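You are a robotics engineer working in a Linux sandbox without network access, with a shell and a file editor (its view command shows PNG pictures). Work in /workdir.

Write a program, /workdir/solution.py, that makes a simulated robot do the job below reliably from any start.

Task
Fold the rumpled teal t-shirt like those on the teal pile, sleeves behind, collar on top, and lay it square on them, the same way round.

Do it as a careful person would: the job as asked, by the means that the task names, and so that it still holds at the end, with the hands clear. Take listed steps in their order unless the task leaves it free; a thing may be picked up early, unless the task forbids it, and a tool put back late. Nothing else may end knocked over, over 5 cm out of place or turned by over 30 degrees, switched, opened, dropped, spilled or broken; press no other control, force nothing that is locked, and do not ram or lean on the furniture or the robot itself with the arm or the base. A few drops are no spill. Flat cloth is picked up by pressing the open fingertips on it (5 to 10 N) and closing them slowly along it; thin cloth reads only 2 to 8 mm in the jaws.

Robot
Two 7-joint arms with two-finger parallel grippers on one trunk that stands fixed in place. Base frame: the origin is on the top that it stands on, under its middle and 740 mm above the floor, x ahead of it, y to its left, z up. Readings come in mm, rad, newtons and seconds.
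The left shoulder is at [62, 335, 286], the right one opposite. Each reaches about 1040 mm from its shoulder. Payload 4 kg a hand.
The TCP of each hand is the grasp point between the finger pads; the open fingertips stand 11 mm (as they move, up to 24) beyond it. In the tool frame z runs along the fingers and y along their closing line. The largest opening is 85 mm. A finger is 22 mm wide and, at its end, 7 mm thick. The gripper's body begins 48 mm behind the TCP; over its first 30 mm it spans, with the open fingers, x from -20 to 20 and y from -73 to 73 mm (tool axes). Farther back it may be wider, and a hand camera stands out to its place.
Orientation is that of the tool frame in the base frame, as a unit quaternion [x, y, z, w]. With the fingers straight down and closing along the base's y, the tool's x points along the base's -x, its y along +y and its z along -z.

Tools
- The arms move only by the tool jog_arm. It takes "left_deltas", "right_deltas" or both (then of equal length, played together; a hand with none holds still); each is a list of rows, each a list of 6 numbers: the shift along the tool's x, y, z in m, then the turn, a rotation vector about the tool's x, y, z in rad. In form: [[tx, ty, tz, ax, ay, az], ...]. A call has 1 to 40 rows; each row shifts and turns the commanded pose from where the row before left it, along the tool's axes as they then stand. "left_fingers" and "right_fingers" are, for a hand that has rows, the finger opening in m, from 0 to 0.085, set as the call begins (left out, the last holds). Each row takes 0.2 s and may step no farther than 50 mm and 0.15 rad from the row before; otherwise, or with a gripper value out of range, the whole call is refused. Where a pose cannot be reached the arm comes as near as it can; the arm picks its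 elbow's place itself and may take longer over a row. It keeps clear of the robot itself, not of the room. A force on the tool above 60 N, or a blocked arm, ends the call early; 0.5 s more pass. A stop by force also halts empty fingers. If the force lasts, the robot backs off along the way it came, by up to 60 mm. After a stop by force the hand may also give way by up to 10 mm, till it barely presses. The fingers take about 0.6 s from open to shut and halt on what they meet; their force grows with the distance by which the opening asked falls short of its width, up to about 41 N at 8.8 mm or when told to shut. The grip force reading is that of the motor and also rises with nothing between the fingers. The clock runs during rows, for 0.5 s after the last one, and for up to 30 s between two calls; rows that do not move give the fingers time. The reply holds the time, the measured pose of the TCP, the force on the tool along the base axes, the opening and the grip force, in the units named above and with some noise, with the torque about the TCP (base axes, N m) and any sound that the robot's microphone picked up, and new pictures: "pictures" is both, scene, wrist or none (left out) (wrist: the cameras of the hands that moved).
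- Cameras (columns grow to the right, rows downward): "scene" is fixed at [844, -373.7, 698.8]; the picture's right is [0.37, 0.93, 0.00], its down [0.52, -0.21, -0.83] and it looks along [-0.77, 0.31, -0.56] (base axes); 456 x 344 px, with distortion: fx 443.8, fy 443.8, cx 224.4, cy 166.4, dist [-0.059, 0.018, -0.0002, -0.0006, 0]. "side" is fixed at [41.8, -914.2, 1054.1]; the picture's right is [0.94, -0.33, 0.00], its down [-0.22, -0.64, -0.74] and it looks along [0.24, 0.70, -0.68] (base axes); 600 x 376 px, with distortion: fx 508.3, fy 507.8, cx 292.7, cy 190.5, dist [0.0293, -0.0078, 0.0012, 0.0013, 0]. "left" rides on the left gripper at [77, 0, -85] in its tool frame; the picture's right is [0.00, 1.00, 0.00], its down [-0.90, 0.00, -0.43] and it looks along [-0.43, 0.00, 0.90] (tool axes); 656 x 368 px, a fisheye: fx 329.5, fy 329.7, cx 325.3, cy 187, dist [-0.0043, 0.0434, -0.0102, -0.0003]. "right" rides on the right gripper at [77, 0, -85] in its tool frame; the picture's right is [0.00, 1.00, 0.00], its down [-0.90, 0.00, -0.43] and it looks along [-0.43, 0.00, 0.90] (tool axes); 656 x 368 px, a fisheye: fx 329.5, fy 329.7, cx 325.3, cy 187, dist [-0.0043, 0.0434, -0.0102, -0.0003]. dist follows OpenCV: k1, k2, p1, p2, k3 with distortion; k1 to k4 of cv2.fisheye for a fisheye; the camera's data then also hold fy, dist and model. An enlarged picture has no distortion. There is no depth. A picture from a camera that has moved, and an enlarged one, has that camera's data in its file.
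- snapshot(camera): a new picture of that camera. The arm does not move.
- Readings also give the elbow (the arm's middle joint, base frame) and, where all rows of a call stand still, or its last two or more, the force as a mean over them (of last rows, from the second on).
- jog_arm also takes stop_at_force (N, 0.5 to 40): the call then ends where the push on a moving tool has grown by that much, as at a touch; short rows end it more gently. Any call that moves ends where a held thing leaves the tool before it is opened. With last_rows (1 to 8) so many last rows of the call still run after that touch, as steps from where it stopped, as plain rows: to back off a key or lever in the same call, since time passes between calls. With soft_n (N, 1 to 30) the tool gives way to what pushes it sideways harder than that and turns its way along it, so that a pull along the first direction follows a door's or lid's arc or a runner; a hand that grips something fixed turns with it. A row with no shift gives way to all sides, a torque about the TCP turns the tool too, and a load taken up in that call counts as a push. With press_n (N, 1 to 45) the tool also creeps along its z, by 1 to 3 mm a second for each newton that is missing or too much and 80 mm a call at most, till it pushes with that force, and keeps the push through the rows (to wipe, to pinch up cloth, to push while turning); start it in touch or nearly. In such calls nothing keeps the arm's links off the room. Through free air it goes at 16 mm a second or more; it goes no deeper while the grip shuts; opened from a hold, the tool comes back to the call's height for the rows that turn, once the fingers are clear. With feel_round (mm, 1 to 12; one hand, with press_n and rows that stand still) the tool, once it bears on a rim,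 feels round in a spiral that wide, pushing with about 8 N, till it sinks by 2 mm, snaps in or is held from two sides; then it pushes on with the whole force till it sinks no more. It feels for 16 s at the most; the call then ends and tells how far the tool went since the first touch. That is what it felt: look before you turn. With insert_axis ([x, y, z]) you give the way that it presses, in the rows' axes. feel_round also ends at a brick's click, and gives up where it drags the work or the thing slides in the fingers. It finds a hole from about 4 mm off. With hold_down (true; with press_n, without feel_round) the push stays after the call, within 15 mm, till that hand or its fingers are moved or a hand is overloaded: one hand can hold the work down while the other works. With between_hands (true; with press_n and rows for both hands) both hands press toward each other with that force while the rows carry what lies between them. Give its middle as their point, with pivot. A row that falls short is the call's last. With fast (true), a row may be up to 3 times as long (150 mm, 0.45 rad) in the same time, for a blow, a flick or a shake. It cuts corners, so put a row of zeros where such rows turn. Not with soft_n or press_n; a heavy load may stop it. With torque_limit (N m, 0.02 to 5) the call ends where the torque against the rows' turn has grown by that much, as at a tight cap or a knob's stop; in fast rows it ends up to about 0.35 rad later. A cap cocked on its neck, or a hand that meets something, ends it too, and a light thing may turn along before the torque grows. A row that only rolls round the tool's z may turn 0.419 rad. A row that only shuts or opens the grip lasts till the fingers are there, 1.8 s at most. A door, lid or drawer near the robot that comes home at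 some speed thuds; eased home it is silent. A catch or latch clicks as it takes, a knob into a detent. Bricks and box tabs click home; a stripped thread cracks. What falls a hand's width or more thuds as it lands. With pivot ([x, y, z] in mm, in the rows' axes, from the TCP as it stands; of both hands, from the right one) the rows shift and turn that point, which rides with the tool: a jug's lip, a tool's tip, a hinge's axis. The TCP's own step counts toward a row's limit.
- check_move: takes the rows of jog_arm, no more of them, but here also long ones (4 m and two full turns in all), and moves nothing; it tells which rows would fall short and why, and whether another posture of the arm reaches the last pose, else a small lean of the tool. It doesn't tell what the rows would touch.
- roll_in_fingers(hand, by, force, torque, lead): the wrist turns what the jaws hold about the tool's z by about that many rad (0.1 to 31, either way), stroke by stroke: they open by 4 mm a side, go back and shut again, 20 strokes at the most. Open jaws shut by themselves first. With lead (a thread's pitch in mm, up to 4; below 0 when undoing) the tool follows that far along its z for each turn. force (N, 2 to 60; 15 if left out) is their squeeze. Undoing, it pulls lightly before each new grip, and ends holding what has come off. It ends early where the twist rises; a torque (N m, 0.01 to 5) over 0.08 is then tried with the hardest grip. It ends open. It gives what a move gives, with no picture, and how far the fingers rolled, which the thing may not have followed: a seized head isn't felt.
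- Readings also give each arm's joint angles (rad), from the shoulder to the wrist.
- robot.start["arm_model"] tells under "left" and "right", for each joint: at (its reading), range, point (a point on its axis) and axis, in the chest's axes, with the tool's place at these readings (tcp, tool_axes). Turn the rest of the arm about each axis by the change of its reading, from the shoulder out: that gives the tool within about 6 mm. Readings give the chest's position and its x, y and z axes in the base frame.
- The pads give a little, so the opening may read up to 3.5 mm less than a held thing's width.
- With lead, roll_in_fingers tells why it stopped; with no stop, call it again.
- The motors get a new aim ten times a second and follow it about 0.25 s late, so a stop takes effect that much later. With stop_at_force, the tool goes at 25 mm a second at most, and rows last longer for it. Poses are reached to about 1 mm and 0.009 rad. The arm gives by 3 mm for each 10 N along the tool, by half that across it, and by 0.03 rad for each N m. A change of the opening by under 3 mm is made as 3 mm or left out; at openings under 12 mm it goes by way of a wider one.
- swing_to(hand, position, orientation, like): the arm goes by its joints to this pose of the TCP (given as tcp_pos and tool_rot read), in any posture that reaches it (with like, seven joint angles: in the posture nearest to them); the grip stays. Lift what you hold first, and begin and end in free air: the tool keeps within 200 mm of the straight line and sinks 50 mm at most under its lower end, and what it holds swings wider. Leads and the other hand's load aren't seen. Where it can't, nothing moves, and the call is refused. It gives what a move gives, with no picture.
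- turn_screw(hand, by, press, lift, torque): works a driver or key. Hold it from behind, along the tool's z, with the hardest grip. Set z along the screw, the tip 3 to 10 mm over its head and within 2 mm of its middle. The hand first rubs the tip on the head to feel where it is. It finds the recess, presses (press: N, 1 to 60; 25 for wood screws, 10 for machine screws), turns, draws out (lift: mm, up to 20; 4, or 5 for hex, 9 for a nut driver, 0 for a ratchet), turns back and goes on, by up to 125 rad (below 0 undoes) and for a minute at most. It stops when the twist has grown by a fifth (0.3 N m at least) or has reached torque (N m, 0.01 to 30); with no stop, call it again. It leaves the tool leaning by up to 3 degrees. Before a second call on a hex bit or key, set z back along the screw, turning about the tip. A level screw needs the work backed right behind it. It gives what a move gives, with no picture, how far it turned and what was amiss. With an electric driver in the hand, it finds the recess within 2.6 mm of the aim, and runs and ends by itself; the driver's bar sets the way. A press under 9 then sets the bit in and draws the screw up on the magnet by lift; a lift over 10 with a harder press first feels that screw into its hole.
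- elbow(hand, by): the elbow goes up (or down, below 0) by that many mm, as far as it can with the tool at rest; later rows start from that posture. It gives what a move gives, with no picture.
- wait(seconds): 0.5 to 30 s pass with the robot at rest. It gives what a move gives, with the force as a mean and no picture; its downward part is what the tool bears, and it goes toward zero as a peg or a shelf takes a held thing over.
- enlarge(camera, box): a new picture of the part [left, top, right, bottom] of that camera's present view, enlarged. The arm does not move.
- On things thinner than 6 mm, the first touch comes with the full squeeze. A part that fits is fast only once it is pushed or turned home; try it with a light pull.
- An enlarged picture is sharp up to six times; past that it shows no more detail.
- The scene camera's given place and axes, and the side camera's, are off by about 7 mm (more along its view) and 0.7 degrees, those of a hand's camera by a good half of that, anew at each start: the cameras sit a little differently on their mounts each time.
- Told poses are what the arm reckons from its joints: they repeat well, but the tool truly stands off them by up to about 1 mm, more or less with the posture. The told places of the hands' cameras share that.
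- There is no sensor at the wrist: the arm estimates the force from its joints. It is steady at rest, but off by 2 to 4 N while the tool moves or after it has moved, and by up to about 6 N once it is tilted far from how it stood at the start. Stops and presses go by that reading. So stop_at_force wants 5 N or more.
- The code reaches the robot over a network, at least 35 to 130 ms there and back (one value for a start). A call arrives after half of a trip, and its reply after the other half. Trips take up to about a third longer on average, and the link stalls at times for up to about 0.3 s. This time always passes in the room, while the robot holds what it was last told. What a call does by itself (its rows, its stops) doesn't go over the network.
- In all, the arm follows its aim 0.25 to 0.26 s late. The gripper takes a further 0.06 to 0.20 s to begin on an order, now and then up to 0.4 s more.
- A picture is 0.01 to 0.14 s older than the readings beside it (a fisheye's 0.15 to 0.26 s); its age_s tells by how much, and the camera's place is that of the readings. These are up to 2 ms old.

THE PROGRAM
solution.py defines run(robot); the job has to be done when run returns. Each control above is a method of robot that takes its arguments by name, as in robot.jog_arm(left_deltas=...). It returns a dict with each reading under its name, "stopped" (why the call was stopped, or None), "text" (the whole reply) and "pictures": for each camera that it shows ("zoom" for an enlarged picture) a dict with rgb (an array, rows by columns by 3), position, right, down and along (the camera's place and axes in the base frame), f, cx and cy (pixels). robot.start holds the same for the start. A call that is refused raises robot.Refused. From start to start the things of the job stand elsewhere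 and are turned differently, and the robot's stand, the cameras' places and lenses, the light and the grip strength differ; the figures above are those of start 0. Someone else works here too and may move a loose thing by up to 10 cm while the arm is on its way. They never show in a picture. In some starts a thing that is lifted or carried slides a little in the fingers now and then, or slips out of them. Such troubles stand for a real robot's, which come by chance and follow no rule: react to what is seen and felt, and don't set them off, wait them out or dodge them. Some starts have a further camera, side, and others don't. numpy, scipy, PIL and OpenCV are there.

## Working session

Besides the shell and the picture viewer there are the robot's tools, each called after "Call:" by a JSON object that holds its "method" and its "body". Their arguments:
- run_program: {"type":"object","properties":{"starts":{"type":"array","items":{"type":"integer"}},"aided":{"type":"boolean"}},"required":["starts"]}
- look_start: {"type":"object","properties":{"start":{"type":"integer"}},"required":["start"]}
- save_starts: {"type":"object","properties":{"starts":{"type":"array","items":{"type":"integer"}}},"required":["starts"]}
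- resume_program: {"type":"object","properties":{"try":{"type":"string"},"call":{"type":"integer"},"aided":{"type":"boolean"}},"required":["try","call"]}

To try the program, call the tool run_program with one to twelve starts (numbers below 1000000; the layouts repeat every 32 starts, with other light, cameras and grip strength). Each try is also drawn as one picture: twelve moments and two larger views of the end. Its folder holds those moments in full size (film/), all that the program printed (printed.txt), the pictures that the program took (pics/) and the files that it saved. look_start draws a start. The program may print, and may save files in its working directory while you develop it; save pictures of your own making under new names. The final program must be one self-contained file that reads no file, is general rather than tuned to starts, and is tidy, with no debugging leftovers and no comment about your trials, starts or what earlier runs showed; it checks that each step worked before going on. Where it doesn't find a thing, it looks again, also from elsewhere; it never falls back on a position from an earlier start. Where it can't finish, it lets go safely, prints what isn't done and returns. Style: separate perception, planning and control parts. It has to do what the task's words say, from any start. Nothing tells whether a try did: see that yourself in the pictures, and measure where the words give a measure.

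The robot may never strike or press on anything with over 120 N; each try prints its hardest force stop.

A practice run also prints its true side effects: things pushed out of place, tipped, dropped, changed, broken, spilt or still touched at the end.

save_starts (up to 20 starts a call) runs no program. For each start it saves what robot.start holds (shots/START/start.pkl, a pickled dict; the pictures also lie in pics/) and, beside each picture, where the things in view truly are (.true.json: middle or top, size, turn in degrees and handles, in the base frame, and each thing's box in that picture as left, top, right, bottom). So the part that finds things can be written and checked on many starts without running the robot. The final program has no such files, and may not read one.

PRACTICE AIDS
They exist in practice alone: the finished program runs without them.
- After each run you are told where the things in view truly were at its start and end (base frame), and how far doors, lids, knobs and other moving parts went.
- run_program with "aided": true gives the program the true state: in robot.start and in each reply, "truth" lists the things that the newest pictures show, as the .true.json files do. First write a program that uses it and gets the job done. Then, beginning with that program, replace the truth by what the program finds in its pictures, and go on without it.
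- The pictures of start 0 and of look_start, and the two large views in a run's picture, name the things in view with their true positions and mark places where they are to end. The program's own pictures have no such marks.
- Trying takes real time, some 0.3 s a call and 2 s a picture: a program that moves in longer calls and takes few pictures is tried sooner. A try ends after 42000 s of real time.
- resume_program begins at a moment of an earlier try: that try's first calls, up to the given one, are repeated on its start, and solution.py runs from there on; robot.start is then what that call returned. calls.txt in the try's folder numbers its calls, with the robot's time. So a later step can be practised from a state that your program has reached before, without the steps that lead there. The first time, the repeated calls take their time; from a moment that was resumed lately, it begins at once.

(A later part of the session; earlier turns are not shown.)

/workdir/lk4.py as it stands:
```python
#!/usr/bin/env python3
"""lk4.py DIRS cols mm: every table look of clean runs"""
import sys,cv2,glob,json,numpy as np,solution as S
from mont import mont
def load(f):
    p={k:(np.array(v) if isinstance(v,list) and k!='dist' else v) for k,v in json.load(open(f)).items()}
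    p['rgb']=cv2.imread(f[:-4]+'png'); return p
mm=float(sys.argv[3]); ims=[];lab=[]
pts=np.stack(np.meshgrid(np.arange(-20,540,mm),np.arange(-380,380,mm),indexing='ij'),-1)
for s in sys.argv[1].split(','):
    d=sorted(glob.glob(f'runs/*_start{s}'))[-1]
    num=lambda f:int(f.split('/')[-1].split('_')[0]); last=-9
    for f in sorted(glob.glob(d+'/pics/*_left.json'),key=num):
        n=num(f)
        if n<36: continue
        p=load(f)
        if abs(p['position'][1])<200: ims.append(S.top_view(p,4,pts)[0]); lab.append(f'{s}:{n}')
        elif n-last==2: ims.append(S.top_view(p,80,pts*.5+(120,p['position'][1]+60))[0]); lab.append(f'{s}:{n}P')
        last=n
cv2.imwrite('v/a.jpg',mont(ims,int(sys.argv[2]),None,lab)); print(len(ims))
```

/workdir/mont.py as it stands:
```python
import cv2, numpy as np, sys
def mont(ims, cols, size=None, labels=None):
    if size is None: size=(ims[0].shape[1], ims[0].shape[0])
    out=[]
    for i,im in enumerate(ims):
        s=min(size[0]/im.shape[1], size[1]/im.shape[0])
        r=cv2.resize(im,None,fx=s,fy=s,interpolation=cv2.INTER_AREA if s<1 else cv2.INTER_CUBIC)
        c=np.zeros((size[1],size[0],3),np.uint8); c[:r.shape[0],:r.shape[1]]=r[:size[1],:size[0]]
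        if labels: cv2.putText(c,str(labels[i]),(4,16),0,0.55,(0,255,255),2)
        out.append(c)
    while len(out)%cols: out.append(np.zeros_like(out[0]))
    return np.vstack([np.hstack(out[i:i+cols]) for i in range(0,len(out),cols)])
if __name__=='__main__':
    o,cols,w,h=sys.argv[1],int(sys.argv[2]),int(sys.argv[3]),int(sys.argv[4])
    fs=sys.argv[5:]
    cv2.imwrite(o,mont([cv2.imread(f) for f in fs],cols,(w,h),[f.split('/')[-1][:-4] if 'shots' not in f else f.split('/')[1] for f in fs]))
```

Call:
{"method": "run_program", "body": {"starts": [364,365,366,367,368,369,370,371,372,373,374,375]}}

```text
start 364: the program ran to its end; ended at 291 s after 145 calls; force stops 0; side effects: none; picture: runs/052_start364/film.png
truly, at the start (base frame, mm): teal t-shirt middle [290.0, -109.0, 33.0], its own corners (two of the hem, then the upper outer ends) [[322.0, -69.0, 35.0], [328.0, -93.0, 1.0], [277.0, -147.0, 1.0], [283.0, 11.0, 11.0]], the middle of its top edge [228.0, -93.0, 2.0], 17% lying open
truly, at the end (base frame, mm): teal t-shirt middle [252.0, 627.0, 75.0], its own corners (two of the hem, then the upper outer ends) [[147.0, 610.0, 64.0], [135.0, 670.0, 66.0], [292.0, 663.0, 71.0], [279.0, 623.0, 67.0]], the middle of its top edge [134.0, 636.0, 64.0], 26% lying open; folded teal t-shirt middle [243.0, 617.0, 52.0], turned 90.0 degrees

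start 365: the program ran to its end; ended at 302 s after 144 calls; force stops 0; side effects: none; picture: runs/052_start365/film.png
truly, at the start (base frame, mm): teal t-shirt middle [326.0, -21.0, 33.0], its own corners (two of the hem, then the upper outer ends) [[354.0, 22.0, 35.0], [362.0, -1.0, 1.0], [318.0, -61.0, 1.0], [306.0, 97.0, 11.0]], the middle of its top edge [263.0, -13.0, 2.0], 18% lying open
truly, at the end (base frame, mm): teal t-shirt middle [245.0, 717.0, 75.0], its own corners (two of the hem, then the upper outer ends) [[118.0, 678.0, 66.0], [140.0, 739.0, 69.0], [251.0, 759.0, 71.0], [273.0, 683.0, 73.0]], the middle of its top edge [130.0, 710.0, 70.0], 26% lying open; folded teal t-shirt middle [239.0, 710.0, 52.0], turned 92.0 degrees

start 366: the program ran to its end; ended at 30 s after 13 calls; force stops 0; side effects: none; picture: runs/052_start366/film.png
truly, at the start (base frame, mm): teal t-shirt middle [208.0, -13.0, 33.0], its own corners (two of the hem, then the upper outer ends) [[214.0, 38.0, 35.0], [232.0, 21.0, 1.0], [217.0, -52.0, 1.0], [139.0, 86.0, 11.0]], the middle of its top edge [147.0, -32.0, 2.0], 18% lying open
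truly, at the end (base frame, mm): teal t-shirt middle [208.0, -13.0, 33.0], its own corners (two of the hem, then the upper outer ends) [[214.0, 38.0, 35.0], [232.0, 21.0, 1.0], [217.0, -52.0, 1.0], [139.0, 86.0, 11.0]], the middle of its top edge [147.0, -32.0, 2.0], 18% lying open
Not done: the teal t-shirt does not lie neatly folded on its pile (no table edge was found to run across in front of the robot).

start 367: the program ran to its end; ended at 291 s after 146 calls; force stops 0; side effects: none; picture: runs/052_start367/film.png
truly, at the start (base frame, mm): teal t-shirt middle [283.0, 38.0, 33.0], its own corners (two of the hem, then the upper outer ends) [[308.0, 83.0, 35.0], [318.0, 60.0, 1.0], [276.0, -2.0, 1.0], [257.0, 155.0, 11.0]], the middle of its top edge [220.0, 43.0, 2.0], 17% lying open
truly, at the end (base frame, mm): teal t-shirt middle [254.0, 720.0, 75.0], its own corners (two of the hem, then the upper outer ends) [[139.0, 700.0, 68.0], [137.0, 734.0, 71.0], [264.0, 761.0, 71.0], [265.0, 675.0, 70.0]], the middle of its top edge [132.0, 724.0, 71.0], 26% lying open; folded teal t-shirt middle [244.0, 717.0, 52.0], turned 90.0 degrees

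start 368: the program ran to its end; ended at 292 s after 146 calls; force stops 0; side effects: none; picture: runs/052_start368/film.png
truly, at the start (base frame, mm): teal t-shirt middle [312.0, -197.0, 33.0], its own corners (two of the hem, then the upper outer ends) [[332.0, -150.0, 35.0], [344.0, -171.0, 1.0], [311.0, -238.0, 1.0], [272.0, -84.0, 11.0]], the middle of its top edge [249.0, -200.0, 2.0], 18% lying open
truly, at the end (base frame, mm): teal t-shirt middle [257.0, 515.0, 75.0], its own corners (two of the hem, then the upper outer ends) [[139.0, 498.0, 67.0], [141.0, 542.0, 67.0], [286.0, 550.0, 71.0], [276.0, 491.0, 70.0]], the middle of its top edge [134.0, 523.0, 69.0], 26% lying open; folded teal t-shirt middle [245.0, 517.0, 52.0], turned 90.0 degrees

start 369: the program ran to its end; ended at 318 s after 158 calls; force stops 0; side effects: none; picture: runs/052_start369/film.png
truly, at the start (base frame, mm): teal t-shirt middle [233.0, -34.0, 33.0], its own corners (two of the hem, then the upper outer ends) [[270.0, 3.0, 35.0], [273.0, -22.0, 1.0], [216.0, -71.0, 1.0], [239.0, 86.0, 11.0]], the middle of its top edge [174.0, -12.0, 2.0], 17% lying open
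truly, at the end (base frame, mm): teal t-shirt middle [254.0, 620.0, 74.0], its own corners (two of the hem, then the upper outer ends) [[132.0, 599.0, 70.0], [141.0, 651.0, 69.0], [287.0, 638.0, 67.0], [258.0, 586.0, 72.0]], the middle of its top edge [139.0, 625.0, 71.0], 27% lying open; folded teal t-shirt middle [245.0, 617.0, 52.0], turned 90.0 degrees

start 370: the program ran to its end; ended at 296 s after 146 calls; force stops 0; side effects: none; picture: runs/052_start370/film.png
truly, at the start (base frame, mm): teal t-shirt middle [257.0, -147.0, 33.0], its own corners (two of the hem, then the upper outer ends) [[265.0, -96.0, 35.0], [282.0, -114.0, 1.0], [265.0, -186.0, 1.0], [191.0, -46.0, 11.0]], the middle of its top edge [196.0, -164.0, 2.0], 18% lying open
truly, at the end (base frame, mm): teal t-shirt middle [201.0, 566.0, 76.0], its own corners (two of the hem, then the upper outer ends) [[143.0, 562.0, 76.0], [164.0, 566.0, 74.0], [210.0, 594.0, 76.0], [225.0, 550.0, 70.0]], the middle of its top edge [85.0, 563.0, 64.0], 26% lying open; folded teal t-shirt middle [195.0, 567.0, 52.0], turned 90.0 degrees

start 371: the program ran to its end; ended at 294 s after 145 calls; force stops 0; side effects: none; picture: runs/052_start371/film.png
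truly, at the start (base frame, mm): teal t-shirt middle [259.0, -57.0, 33.0], its own corners (two of the hem, then the upper outer ends) [[280.0, -10.0, 35.0], [292.0, -32.0, 1.0], [255.0, -97.0, 1.0], [223.0, 58.0, 11.0]], the middle of its top edge [195.0, -56.0, 2.0], 18% lying open
truly, at the end (base frame, mm): teal t-shirt middle [256.0, 618.0, 74.0], its own corners (two of the hem, then the upper outer ends) [[128.0, 586.0, 67.0], [139.0, 640.0, 74.0], [286.0, 623.0, 67.0], [284.0, 569.0, 72.0]], the middle of its top edge [142.0, 619.0, 70.0], 27% lying open; folded teal t-shirt middle [245.0, 617.0, 52.0], turned 90.0 degrees

start 372: the program ran to its end; ended at 1222 s after 589 calls; force stops 0; side effects: none; picture: runs/052_start372/film.png
truly, at the start (base frame, mm): teal t-shirt middle [236.0, 18.0, 33.0], its own corners (two of the hem, then the upper outer ends) [[268.0, 59.0, 35.0], [274.0, 35.0, 1.0], [223.0, -20.0, 1.0], [228.0, 138.0, 11.0]], the middle of its top edge [174.0, 34.0, 2.0], 18% lying open
truly, at the end (base frame, mm): teal t-shirt middle [197.0, 667.0, 75.0], its own corners (two of the hem, then the upper outer ends) [[127.0, 663.0, 74.0], [148.0, 682.0, 78.0], [225.0, 774.0, 70.0], [188.0, 660.0, 69.0]], the middle of its top edge [76.0, 657.0, 64.0], 27% lying open

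start 373: the program ran to its end; ended at 292 s after 144 calls; force stops 0; side effects: none; picture: runs/052_start373/film.png
truly, at the start (base frame, mm): teal t-shirt middle [221.0, -27.0, 33.0], its own corners (two of the hem, then the upper outer ends) [[241.0, 20.0, 35.0], [254.0, -2.0, 1.0], [219.0, -68.0, 1.0], [182.0, 86.0, 11.0]], the middle of its top edge [158.0, -29.0, 2.0], 17% lying open
truly, at the end (base frame, mm): teal t-shirt middle [255.0, 712.0, 75.0], its own corners (two of the hem, then the upper outer ends) [[132.0, 675.0, 67.0], [140.0, 731.0, 73.0], [267.0, 732.0, 67.0], [298.0, 698.0, 69.0]], the middle of its top edge [137.0, 706.0, 67.0], 26% lying open; folded teal t-shirt middle [244.0, 717.0, 52.0], turned 90.0 degrees

start 374: the program ran to its end; ended at 284 s after 146 calls; force stops 0; side effects: none; picture: runs/052_start374/film.png
truly, at the start (base frame, mm): teal t-shirt middle [243.0, -205.0, 33.0], its own corners (two of the hem, then the upper outer ends) [[249.0, -154.0, 35.0], [267.0, -171.0, 1.0], [252.0, -245.0, 1.0], [173.0, -107.0, 11.0]], the middle of its top edge [183.0, -225.0, 2.0], 17% lying open
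truly, at the end (base frame, mm): teal t-shirt middle [254.0, 518.0, 75.0], its own corners (two of the hem, then the upper outer ends) [[136.0, 498.0, 68.0], [138.0, 532.0, 70.0], [290.0, 570.0, 71.0], [284.0, 441.0, 73.0]], the middle of its top edge [131.0, 507.0, 67.0], 25% lying open; folded teal t-shirt middle [244.0, 517.0, 52.0], turned 90.0 degrees

start 375: the program ran to its end; ended at 294 s after 144 calls; force stops 0; side effects: none; picture: runs/052_start375/film.png
truly, at the start (base frame, mm): teal t-shirt middle [331.0, 47.0, 33.0], its own corners (two of the hem, then the upper outer ends) [[362.0, 88.0, 35.0], [369.0, 64.0, 1.0], [319.0, 9.0, 1.0], [321.0, 167.0, 11.0]], the middle of its top edge [269.0, 62.0, 2.0], 17% lying open
truly, at the end (base frame, mm): teal t-shirt middle [260.0, 717.0, 75.0], its own corners (two of the hem, then the upper outer ends) [[128.0, 690.0, 68.0], [166.0, 734.0, 72.0], [285.0, 715.0, 67.0], [304.0, 713.0, 74.0]], the middle of its top edge [145.0, 714.0, 74.0], 25% lying open; folded teal t-shirt middle [245.0, 718.0, 52.0], turned 90.0 degrees
```

```bash
cd /workdir; python3 t20.py 052 | sed 's/sleeves.*pk/pk/'; ./lk4.py 372 12 6; cp v/a.jpg v/b.jpg; ./fin2.py 052 4 1
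```

```text
364 edge 482.0 hem 59 ang -1.2 len 482 over 59 out [10 20] pk 197x238 0.89
365 edge 480.0 hem 49 ang -0.4 len 482 over 51 out [16 26] pk 204x234 0.90
367 edge 481.0 hem 55 ang -2.3 len 482 over 56 out [13 27] pk 193x238 0.93
368 edge 482.0 hem 55 ang -2.6 len 482 over 55 out [14 24] pk 201x245 0.92
369 edge 481.0 hem 51 ang -0.6 len 482 over 52 out [13 25] pk 215x233 0.90
370 edge 430.0 hem 56 ang -1.0 len 439 over 64 out [12 24] pk 201x230 0.91
371 edge 481.0 hem 50 ang 1.2 len 482 over 51 out [15 27] pk 209x230 0.90
372 edge 430.0 hem 48 ang -1.9 len 439 over 57 out [14 22] pk 202x240 0.92
373 edge 482.0 hem 49 ang -1.6 len 482 over 49 out [12 24] pk 200x235 0.87
374 edge 482.0 hem 51 ang -0.9 len 482 over 51 out [14 26] pk 192x237 0.94
375 edge 482.0 hem 48 ang -1.6 len 482 over 47 out [16 22] pk 191x235 0.90
45
052_start364 h 85.0 pile 206x226 top 213x231 turn 0.1 beyond [11 -2 -6  5] print off [14. -8.] creases 0.0
052_start365 h 77.0 pile 203x222 top 216x229 turn 0.4 beyond [ 1 -5  9 11] print off [ 10. -14.] creases 0.0
runs/052_start366 no final view
052_start367 h 87.0 pile 207x226 top 204x232 turn 1.1 beyond [-4 -1 -2  7] print off [13. -6.] creases 328.0
052_start368 h 94.0 pile 208x228 top 207x228 turn -0.0 beyond [-4  2  2 -4] print off [ 7. -6.] creases 0.0
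052_start369 h 79.0 pile 204x222 top 219x229 turn -2.2 beyond [7 3 7 2] print off [ 8. -5.] creases 0.0
052_start370 h 86.0 pile 204x223 top 212x231 turn 1.5 beyond [-1  3  7  3] print off [-3. -4.] creases 8.0
052_start371 h 77.0 pile 202x220 top 209x228 turn 0.0 beyond [2 3 3 3] print off [10. -2.] creases 56.0
052_start372 h 78.0 pile 206x225 top 214x234 turn 3.6 beyond [-1  1 11  7] print off [  9. -22.] creases 16.0
052_start373 h 95.0 pile 208x228 top 205x231 turn 2.5 beyond [-7  1  4  2] print off [ 4. -3.] creases 228.0
052_start374 h 84.0 pile 205x224 top 195x233 turn 1.5 beyond [-5  4 -5  6] print off [ 6. -9.] creases 44.0
052_start375 h 92.0 pile 208x228 top 200x226 turn -0.7 beyond [-9  0  0 -3] print off [6. 0.] creases 332.0
```

View /workdir/v/a.jpg

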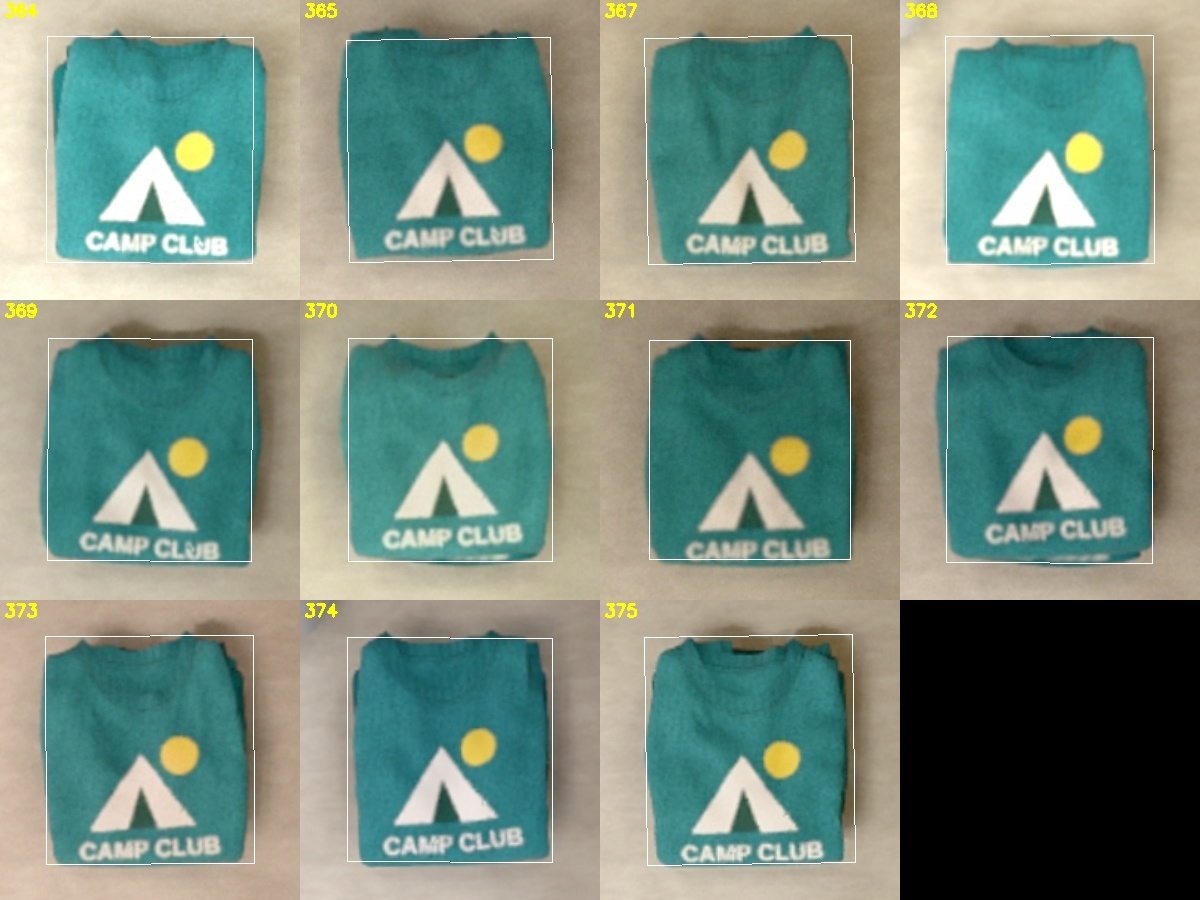

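View /workdir/v/b.jpg

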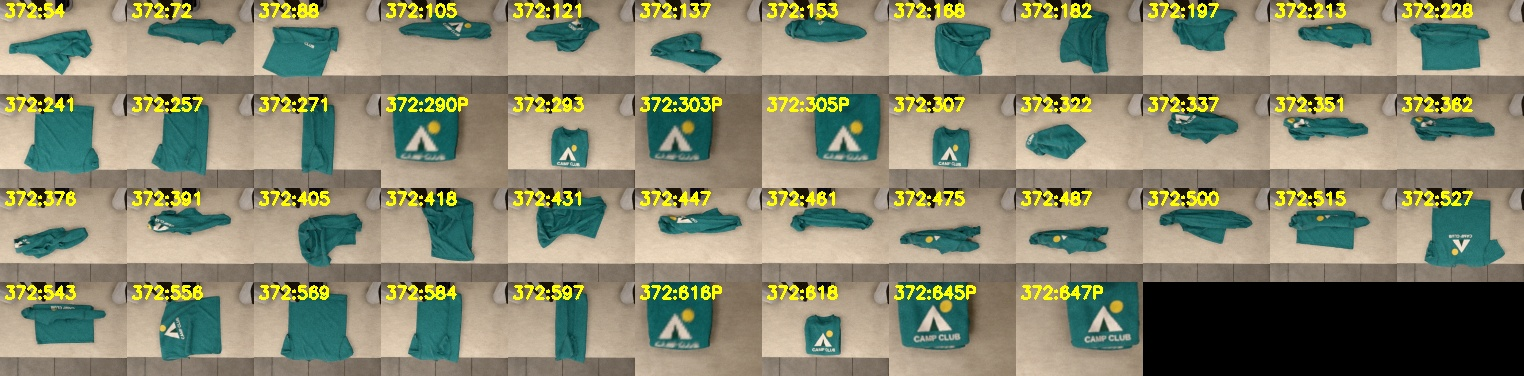

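```bash
cd /workdir && cmp solution.py runs/052_start375/solution.py && echo same
```

```text
same
```

Call:
{"method": "run_program", "body": {"starts": [376,377,378,379,380,381,382,383,384,385,386,387]}}

```text
start 376: the program ran to its end; ended at 291 s after 145 calls; force stops 0; side effects: none; picture: runs/053_start376/film.png
truly, at the start (base frame, mm): teal t-shirt middle [282.0, 63.0, 33.0], its own corners (two of the hem, then the upper outer ends) [[303.0, 110.0, 35.0], [315.0, 88.0, 1.0], [279.0, 22.0, 1.0], [244.0, 177.0, 11.0]], the middle of its top edge [219.0, 62.0, 2.0], 17% lying open
truly, at the end (base frame, mm): teal t-shirt middle [256.0, 717.0, 75.0], its own corners (two of the hem, then the upper outer ends) [[126.0, 693.0, 65.0], [139.0, 744.0, 73.0], [268.0, 744.0, 67.0], [281.0, 700.0, 72.0]], the middle of its top edge [143.0, 711.0, 69.0], 26% lying open; folded teal t-shirt middle [245.0, 718.0, 52.0], turned 90.0 degrees

start 377: the program ran to its end; ended at 298 s after 145 calls; force stops 0; side effects: none; picture: runs/053_start377/film.png
truly, at the start (base frame, mm): teal t-shirt middle [223.0, 3.0, 33.0], its own corners (two of the hem, then the upper outer ends) [[244.0, 50.0, 35.0], [256.0, 28.0, 1.0], [220.0, -37.0, 1.0], [187.0, 118.0, 11.0]], the middle of its top edge [159.0, 4.0, 2.0], 18% lying open
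truly, at the end (base frame, mm): teal t-shirt middle [258.0, 664.0, 75.0], its own corners (two of the hem, then the upper outer ends) [[128.0, 650.0, 76.0], [134.0, 684.0, 73.0], [275.0, 717.0, 71.0], [297.0, 655.0, 71.0]], the middle of its top edge [143.0, 665.0, 73.0], 26% lying open; folded teal t-shirt middle [245.0, 668.0, 52.0], turned 90.0 degrees

start 378: the program ran to its end; ended at 288 s after 145 calls; force stops 0; side effects: none; picture: runs/053_start378/film.png
truly, at the start (base frame, mm): teal t-shirt middle [250.0, -37.0, 33.0], its own corners (two of the hem, then the upper outer ends) [[275.0, 8.0, 35.0], [285.0, -15.0, 1.0], [243.0, -77.0, 1.0], [224.0, 80.0, 11.0]], the middle of its top edge [187.0, -31.0, 2.0], 17% lying open
truly, at the end (base frame, mm): teal t-shirt middle [252.0, 616.0, 74.0], its own corners (two of the hem, then the upper outer ends) [[127.0, 589.0, 67.0], [134.0, 648.0, 70.0], [281.0, 650.0, 68.0], [272.0, 597.0, 70.0]], the middle of its top edge [133.0, 618.0, 66.0], 27% lying open; folded teal t-shirt middle [235.0, 616.0, 52.0], turned 89.0 degrees

start 379: the program ran to its end; ended at 373 s after 187 calls; force stops 0; side effects: none; picture: runs/053_start379/film.png
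truly, at the start (base frame, mm): teal t-shirt middle [139.0, -77.0, 33.0], its own corners (two of the hem, then the upper outer ends) [[119.0, -124.0, 35.0], [107.0, -102.0, 1.0], [141.0, -36.0, 1.0], [178.0, -190.0, 11.0]], the middle of its top edge [202.0, -75.0, 2.0], 18% lying open
truly, at the end (base frame, mm): teal t-shirt middle [145.0, -718.0, 75.0], its own corners (two of the hem, then the upper outer ends) [[257.0, -715.0, 64.0], [255.0, -757.0, 68.0], [146.0, -770.0, 77.0], [102.0, -696.0, 71.0]], the middle of its top edge [267.0, -718.0, 67.0], 27% lying open

start 380: the program ran to its end; ended at 292 s after 145 calls; force stops 0; side effects: none; picture: runs/053_start380/film.png
truly, at the start (base frame, mm): teal t-shirt middle [249.0, -18.0, 33.0], its own corners (two of the hem, then the upper outer ends) [[265.0, 31.0, 35.0], [279.0, 10.0, 1.0], [250.0, -58.0, 1.0], [202.0, 92.0, 11.0]], the middle of its top edge [186.0, -24.0, 2.0], 18% lying open
truly, at the end (base frame, mm): teal t-shirt middle [252.0, 724.0, 74.0], its own corners (two of the hem, then the upper outer ends) [[129.0, 694.0, 70.0], [132.0, 754.0, 72.0], [287.0, 763.0, 73.0], [291.0, 680.0, 71.0]], the middle of its top edge [136.0, 716.0, 70.0], 27% lying open; folded teal t-shirt middle [240.0, 716.0, 52.0], turned 90.0 degrees

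start 381: the program ran to its end; ended at 330 s after 158 calls; force stops 0; side effects: none; picture: runs/053_start381/film.png
truly, at the start (base frame, mm): teal t-shirt middle [272.0, -10.0, 33.0], its own corners (two of the hem, then the upper outer ends) [[310.0, 25.0, 35.0], [312.0, 0.0, 1.0], [254.0, -46.0, 1.0], [282.0, 110.0, 11.0]], the middle of its top edge [213.0, 14.0, 2.0], 17% lying open
truly, at the end (base frame, mm): teal t-shirt middle [254.0, 719.0, 75.0], its own corners (two of the hem, then the upper outer ends) [[141.0, 698.0, 67.0], [145.0, 738.0, 73.0], [300.0, 762.0, 71.0], [272.0, 704.0, 72.0]], the middle of its top edge [131.0, 719.0, 66.0], 27% lying open; folded teal t-shirt middle [245.0, 718.0, 52.0], turned 90.0 degrees

start 382: the program ran to its end; ended at 315 s after 158 calls; force stops 0; side effects: none; picture: runs/053_start382/film.png
truly, at the start (base frame, mm): teal t-shirt middle [246.0, 72.0, 33.0], its own corners (two of the hem, then the upper outer ends) [[274.0, 115.0, 35.0], [283.0, 91.0, 1.0], [237.0, 32.0, 1.0], [227.0, 190.0, 11.0]], the middle of its top edge [184.0, 81.0, 2.0], 17% lying open
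truly, at the end (base frame, mm): teal t-shirt middle [255.0, 715.0, 75.0], its own corners (two of the hem, then the upper outer ends) [[129.0, 690.0, 68.0], [135.0, 753.0, 70.0], [287.0, 753.0, 67.0], [274.0, 683.0, 71.0]], the middle of its top edge [134.0, 714.0, 66.0], 27% lying open; folded teal t-shirt middle [245.0, 717.0, 52.0], turned 90.0 degrees

start 383: the program ran to its end; ended at 277 s after 144 calls; force stops 0; side effects: none; picture: runs/053_start383/film.png
truly, at the start (base frame, mm): teal t-shirt middle [319.0, -122.0, 33.0], its own corners (two of the hem, then the upper outer ends) [[361.0, -92.0, 35.0], [360.0, -117.0, 1.0], [297.0, -156.0, 1.0], [344.0, -5.0, 11.0]], the middle of its top edge [264.0, -91.0, 2.0], 18% lying open
truly, at the end (base frame, mm): teal t-shirt middle [254.0, 621.0, 75.0], its own corners (two of the hem, then the upper outer ends) [[137.0, 594.0, 67.0], [153.0, 639.0, 67.0], [287.0, 614.0, 67.0], [267.0, 576.0, 72.0]], the middle of its top edge [140.0, 621.0, 71.0], 26% lying open; folded teal t-shirt middle [245.0, 617.0, 52.0], turned 90.0 degrees

start 384: the program ran to its end; ended at 292 s after 145 calls; force stops 0; side effects: none; picture: runs/053_start384/film.png
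truly, at the start (base frame, mm): teal t-shirt middle [222.0, -108.0, 33.0], its own corners (two of the hem, then the upper outer ends) [[233.0, -58.0, 35.0], [249.0, -77.0, 1.0], [227.0, -148.0, 1.0], [163.0, -3.0, 11.0]], the middle of its top edge [160.0, -121.0, 2.0], 17% lying open
truly, at the end (base frame, mm): teal t-shirt middle [252.0, 619.0, 75.0], its own corners (two of the hem, then the upper outer ends) [[146.0, 590.0, 73.0], [141.0, 645.0, 72.0], [273.0, 688.0, 72.0], [282.0, 598.0, 67.0]], the middle of its top edge [127.0, 621.0, 63.0], 27% lying open; folded teal t-shirt middle [244.0, 617.0, 52.0], turned 90.0 degrees

start 385: the program ran to its end; ended at 295 s after 144 calls; force stops 0; side effects: none; picture: runs/053_start385/film.png
truly, at the start (base frame, mm): teal t-shirt middle [268.0, -201.0, 33.0], its own corners (two of the hem, then the upper outer ends) [[305.0, -166.0, 35.0], [308.0, -191.0, 1.0], [250.0, -237.0, 1.0], [278.0, -81.0, 11.0]], the middle of its top edge [209.0, -177.0, 2.0], 17% lying open
truly, at the end (base frame, mm): teal t-shirt middle [255.0, 519.0, 75.0], its own corners (two of the hem, then the upper outer ends) [[134.0, 531.0, 70.0], [146.0, 543.0, 74.0], [282.0, 556.0, 77.0], [290.0, 465.0, 72.0]], the middle of its top edge [127.0, 506.0, 76.0], 26% lying open; folded teal t-shirt middle [245.0, 518.0, 52.0], turned 90.0 degrees

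start 386: the program ran to its end; ended at 482 s after 241 calls; force stops 0; side effects: none; picture: runs/053_start386/film.png
truly, at the start (base frame, mm): teal t-shirt middle [246.0, -10.0, 33.0], its own corners (two of the hem, then the upper outer ends) [[266.0, 37.0, 35.0], [279.0, 16.0, 1.0], [245.0, -51.0, 1.0], [206.0, 103.0, 11.0]], the middle of its top edge [183.0, -13.0, 2.0], 17% lying open
truly, at the end (base frame, mm): teal t-shirt middle [250.0, 721.0, 76.0], its own corners (two of the hem, then the upper outer ends) [[127.0, 684.0, 70.0], [135.0, 749.0, 72.0], [282.0, 770.0, 75.0], [290.0, 707.0, 67.0]], the middle of its top edge [136.0, 711.0, 67.0], 27% lying open; folded teal t-shirt middle [245.0, 717.0, 52.0], turned 90.0 degrees

start 387: the program ran to its end; ended at 290 s after 145 calls; force stops 0; side effects: none; picture: runs/053_start387/film.png
truly, at the start (base frame, mm): teal t-shirt middle [266.0, -59.0, 33.0], its own corners (two of the hem, then the upper outer ends) [[281.0, -9.0, 35.0], [296.0, -29.0, 1.0], [269.0, -99.0, 1.0], [214.0, 49.0, 11.0]], the middle of its top edge [204.0, -68.0, 2.0], 17% lying open
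truly, at the end (base frame, mm): teal t-shirt middle [251.0, 617.0, 75.0], its own corners (two of the hem, then the upper outer ends) [[124.0, 585.0, 64.0], [139.0, 648.0, 73.0], [279.0, 642.0, 67.0], [286.0, 576.0, 75.0]], the middle of its top edge [133.0, 617.0, 68.0], 27% lying open; folded teal t-shirt middle [245.0, 617.0, 52.0], turned 90.0 degrees
```

```bash
cd /workdir; ./lk4.py 386,379 12 6; cp v/a.jpg v/b.jpg; ./fin2.py 053 4 1; cat runs/053_*/printed.txt; cmp solution.py runs/053_start387/solution.py && echo "solution.py is the tested file"; grep -nE "\bopen\(|pickle|truth|imwrite|#D|DRY" solution.py
```

```text
28
053_start376 h 92.0 pile 207x227 top 199x227 turn 0.6 beyond [-8 -1 -3 -1] print off [-4.  7.] creases 280.0
053_start377 h 87.0 pile 204x224 top 205x225 turn 0.6 beyond [-4  1  3 -1] print off [-1.  8.] creases 8.0
053_start378 h 88.0 pile 206x227 top 220x237 turn 0.0 beyond [ 3 -2  9 10] print off [ 5. -9.] creases 0.0
053_start379 h 83.0 pile 210x229 top 223x237 turn -2.0 beyond [10  7  2  1] print off [-11.   3.] creases 300.0
053_start380 h 77.0 pile 203x222 top 210x231 turn -1.0 beyond [3 2 2 6] print off [ 7. -2.] creases 112.0
053_start381 h 75.0 pile 202x220 top 213x228 turn 1.1 beyond [4 1 6 5] print off [-2. -5.] creases 0.0
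053_start382 h 82.0 pile 206x225 top 208x235 turn 0.3 beyond [-1  2  1  6] print off [ 0. -6.] creases 48.0
053_start383 h 91.0 pile 209x230 top 210x230 turn -1.1 beyond [ 1  0 -2 -1] print off [15. -9.] creases 164.0
053_start384 h 83.0 pile 206x230 top 216x235 turn 0.7 beyond [ 5 -1  3  5] print off [  6. -15.] creases 28.0
053_start385 h 98.0 pile 207x226 top 194x228 turn -0.6 beyond [-8 -2 -7  2] print off [-0. -8.] creases 0.0
053_start386 h 91.0 pile 209x225 top 211x232 turn 2.2 beyond [ 5 -2 -2  7] print off [10. -6.] creases 40.0
053_start387 h 88.0 pile 206x226 top 212x232 turn 0.0 beyond [-1 -1  5  5] print off [ 3. -8.] creases 0.0
solution.py is the tested file
```

View /workdir/v/a.jpg

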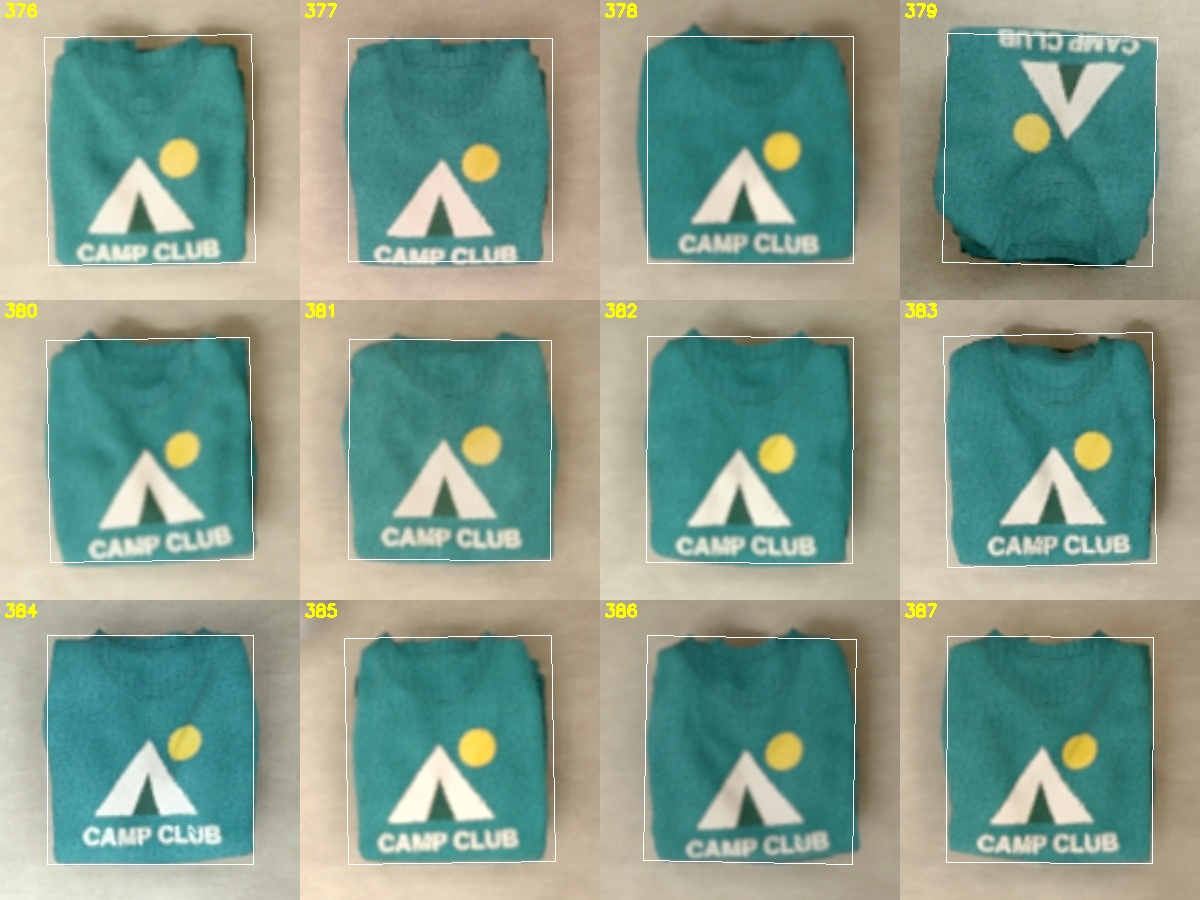

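View /workdir/v/b.jpg

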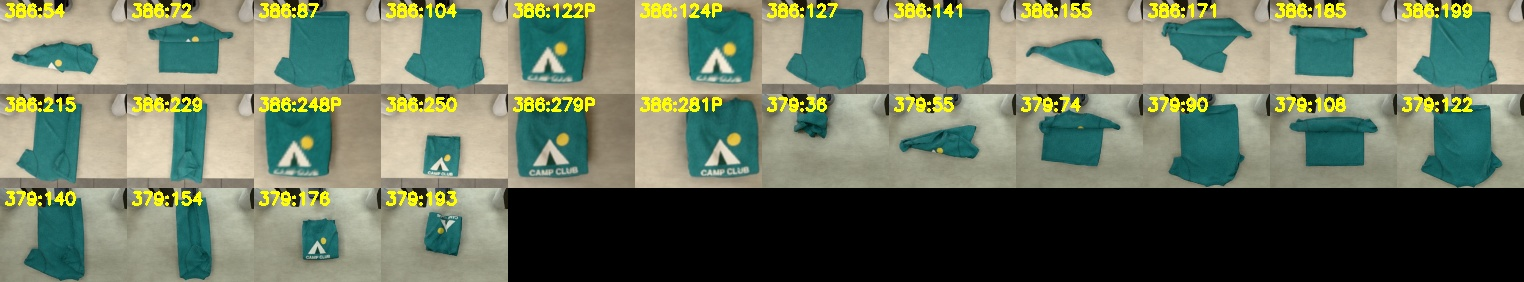

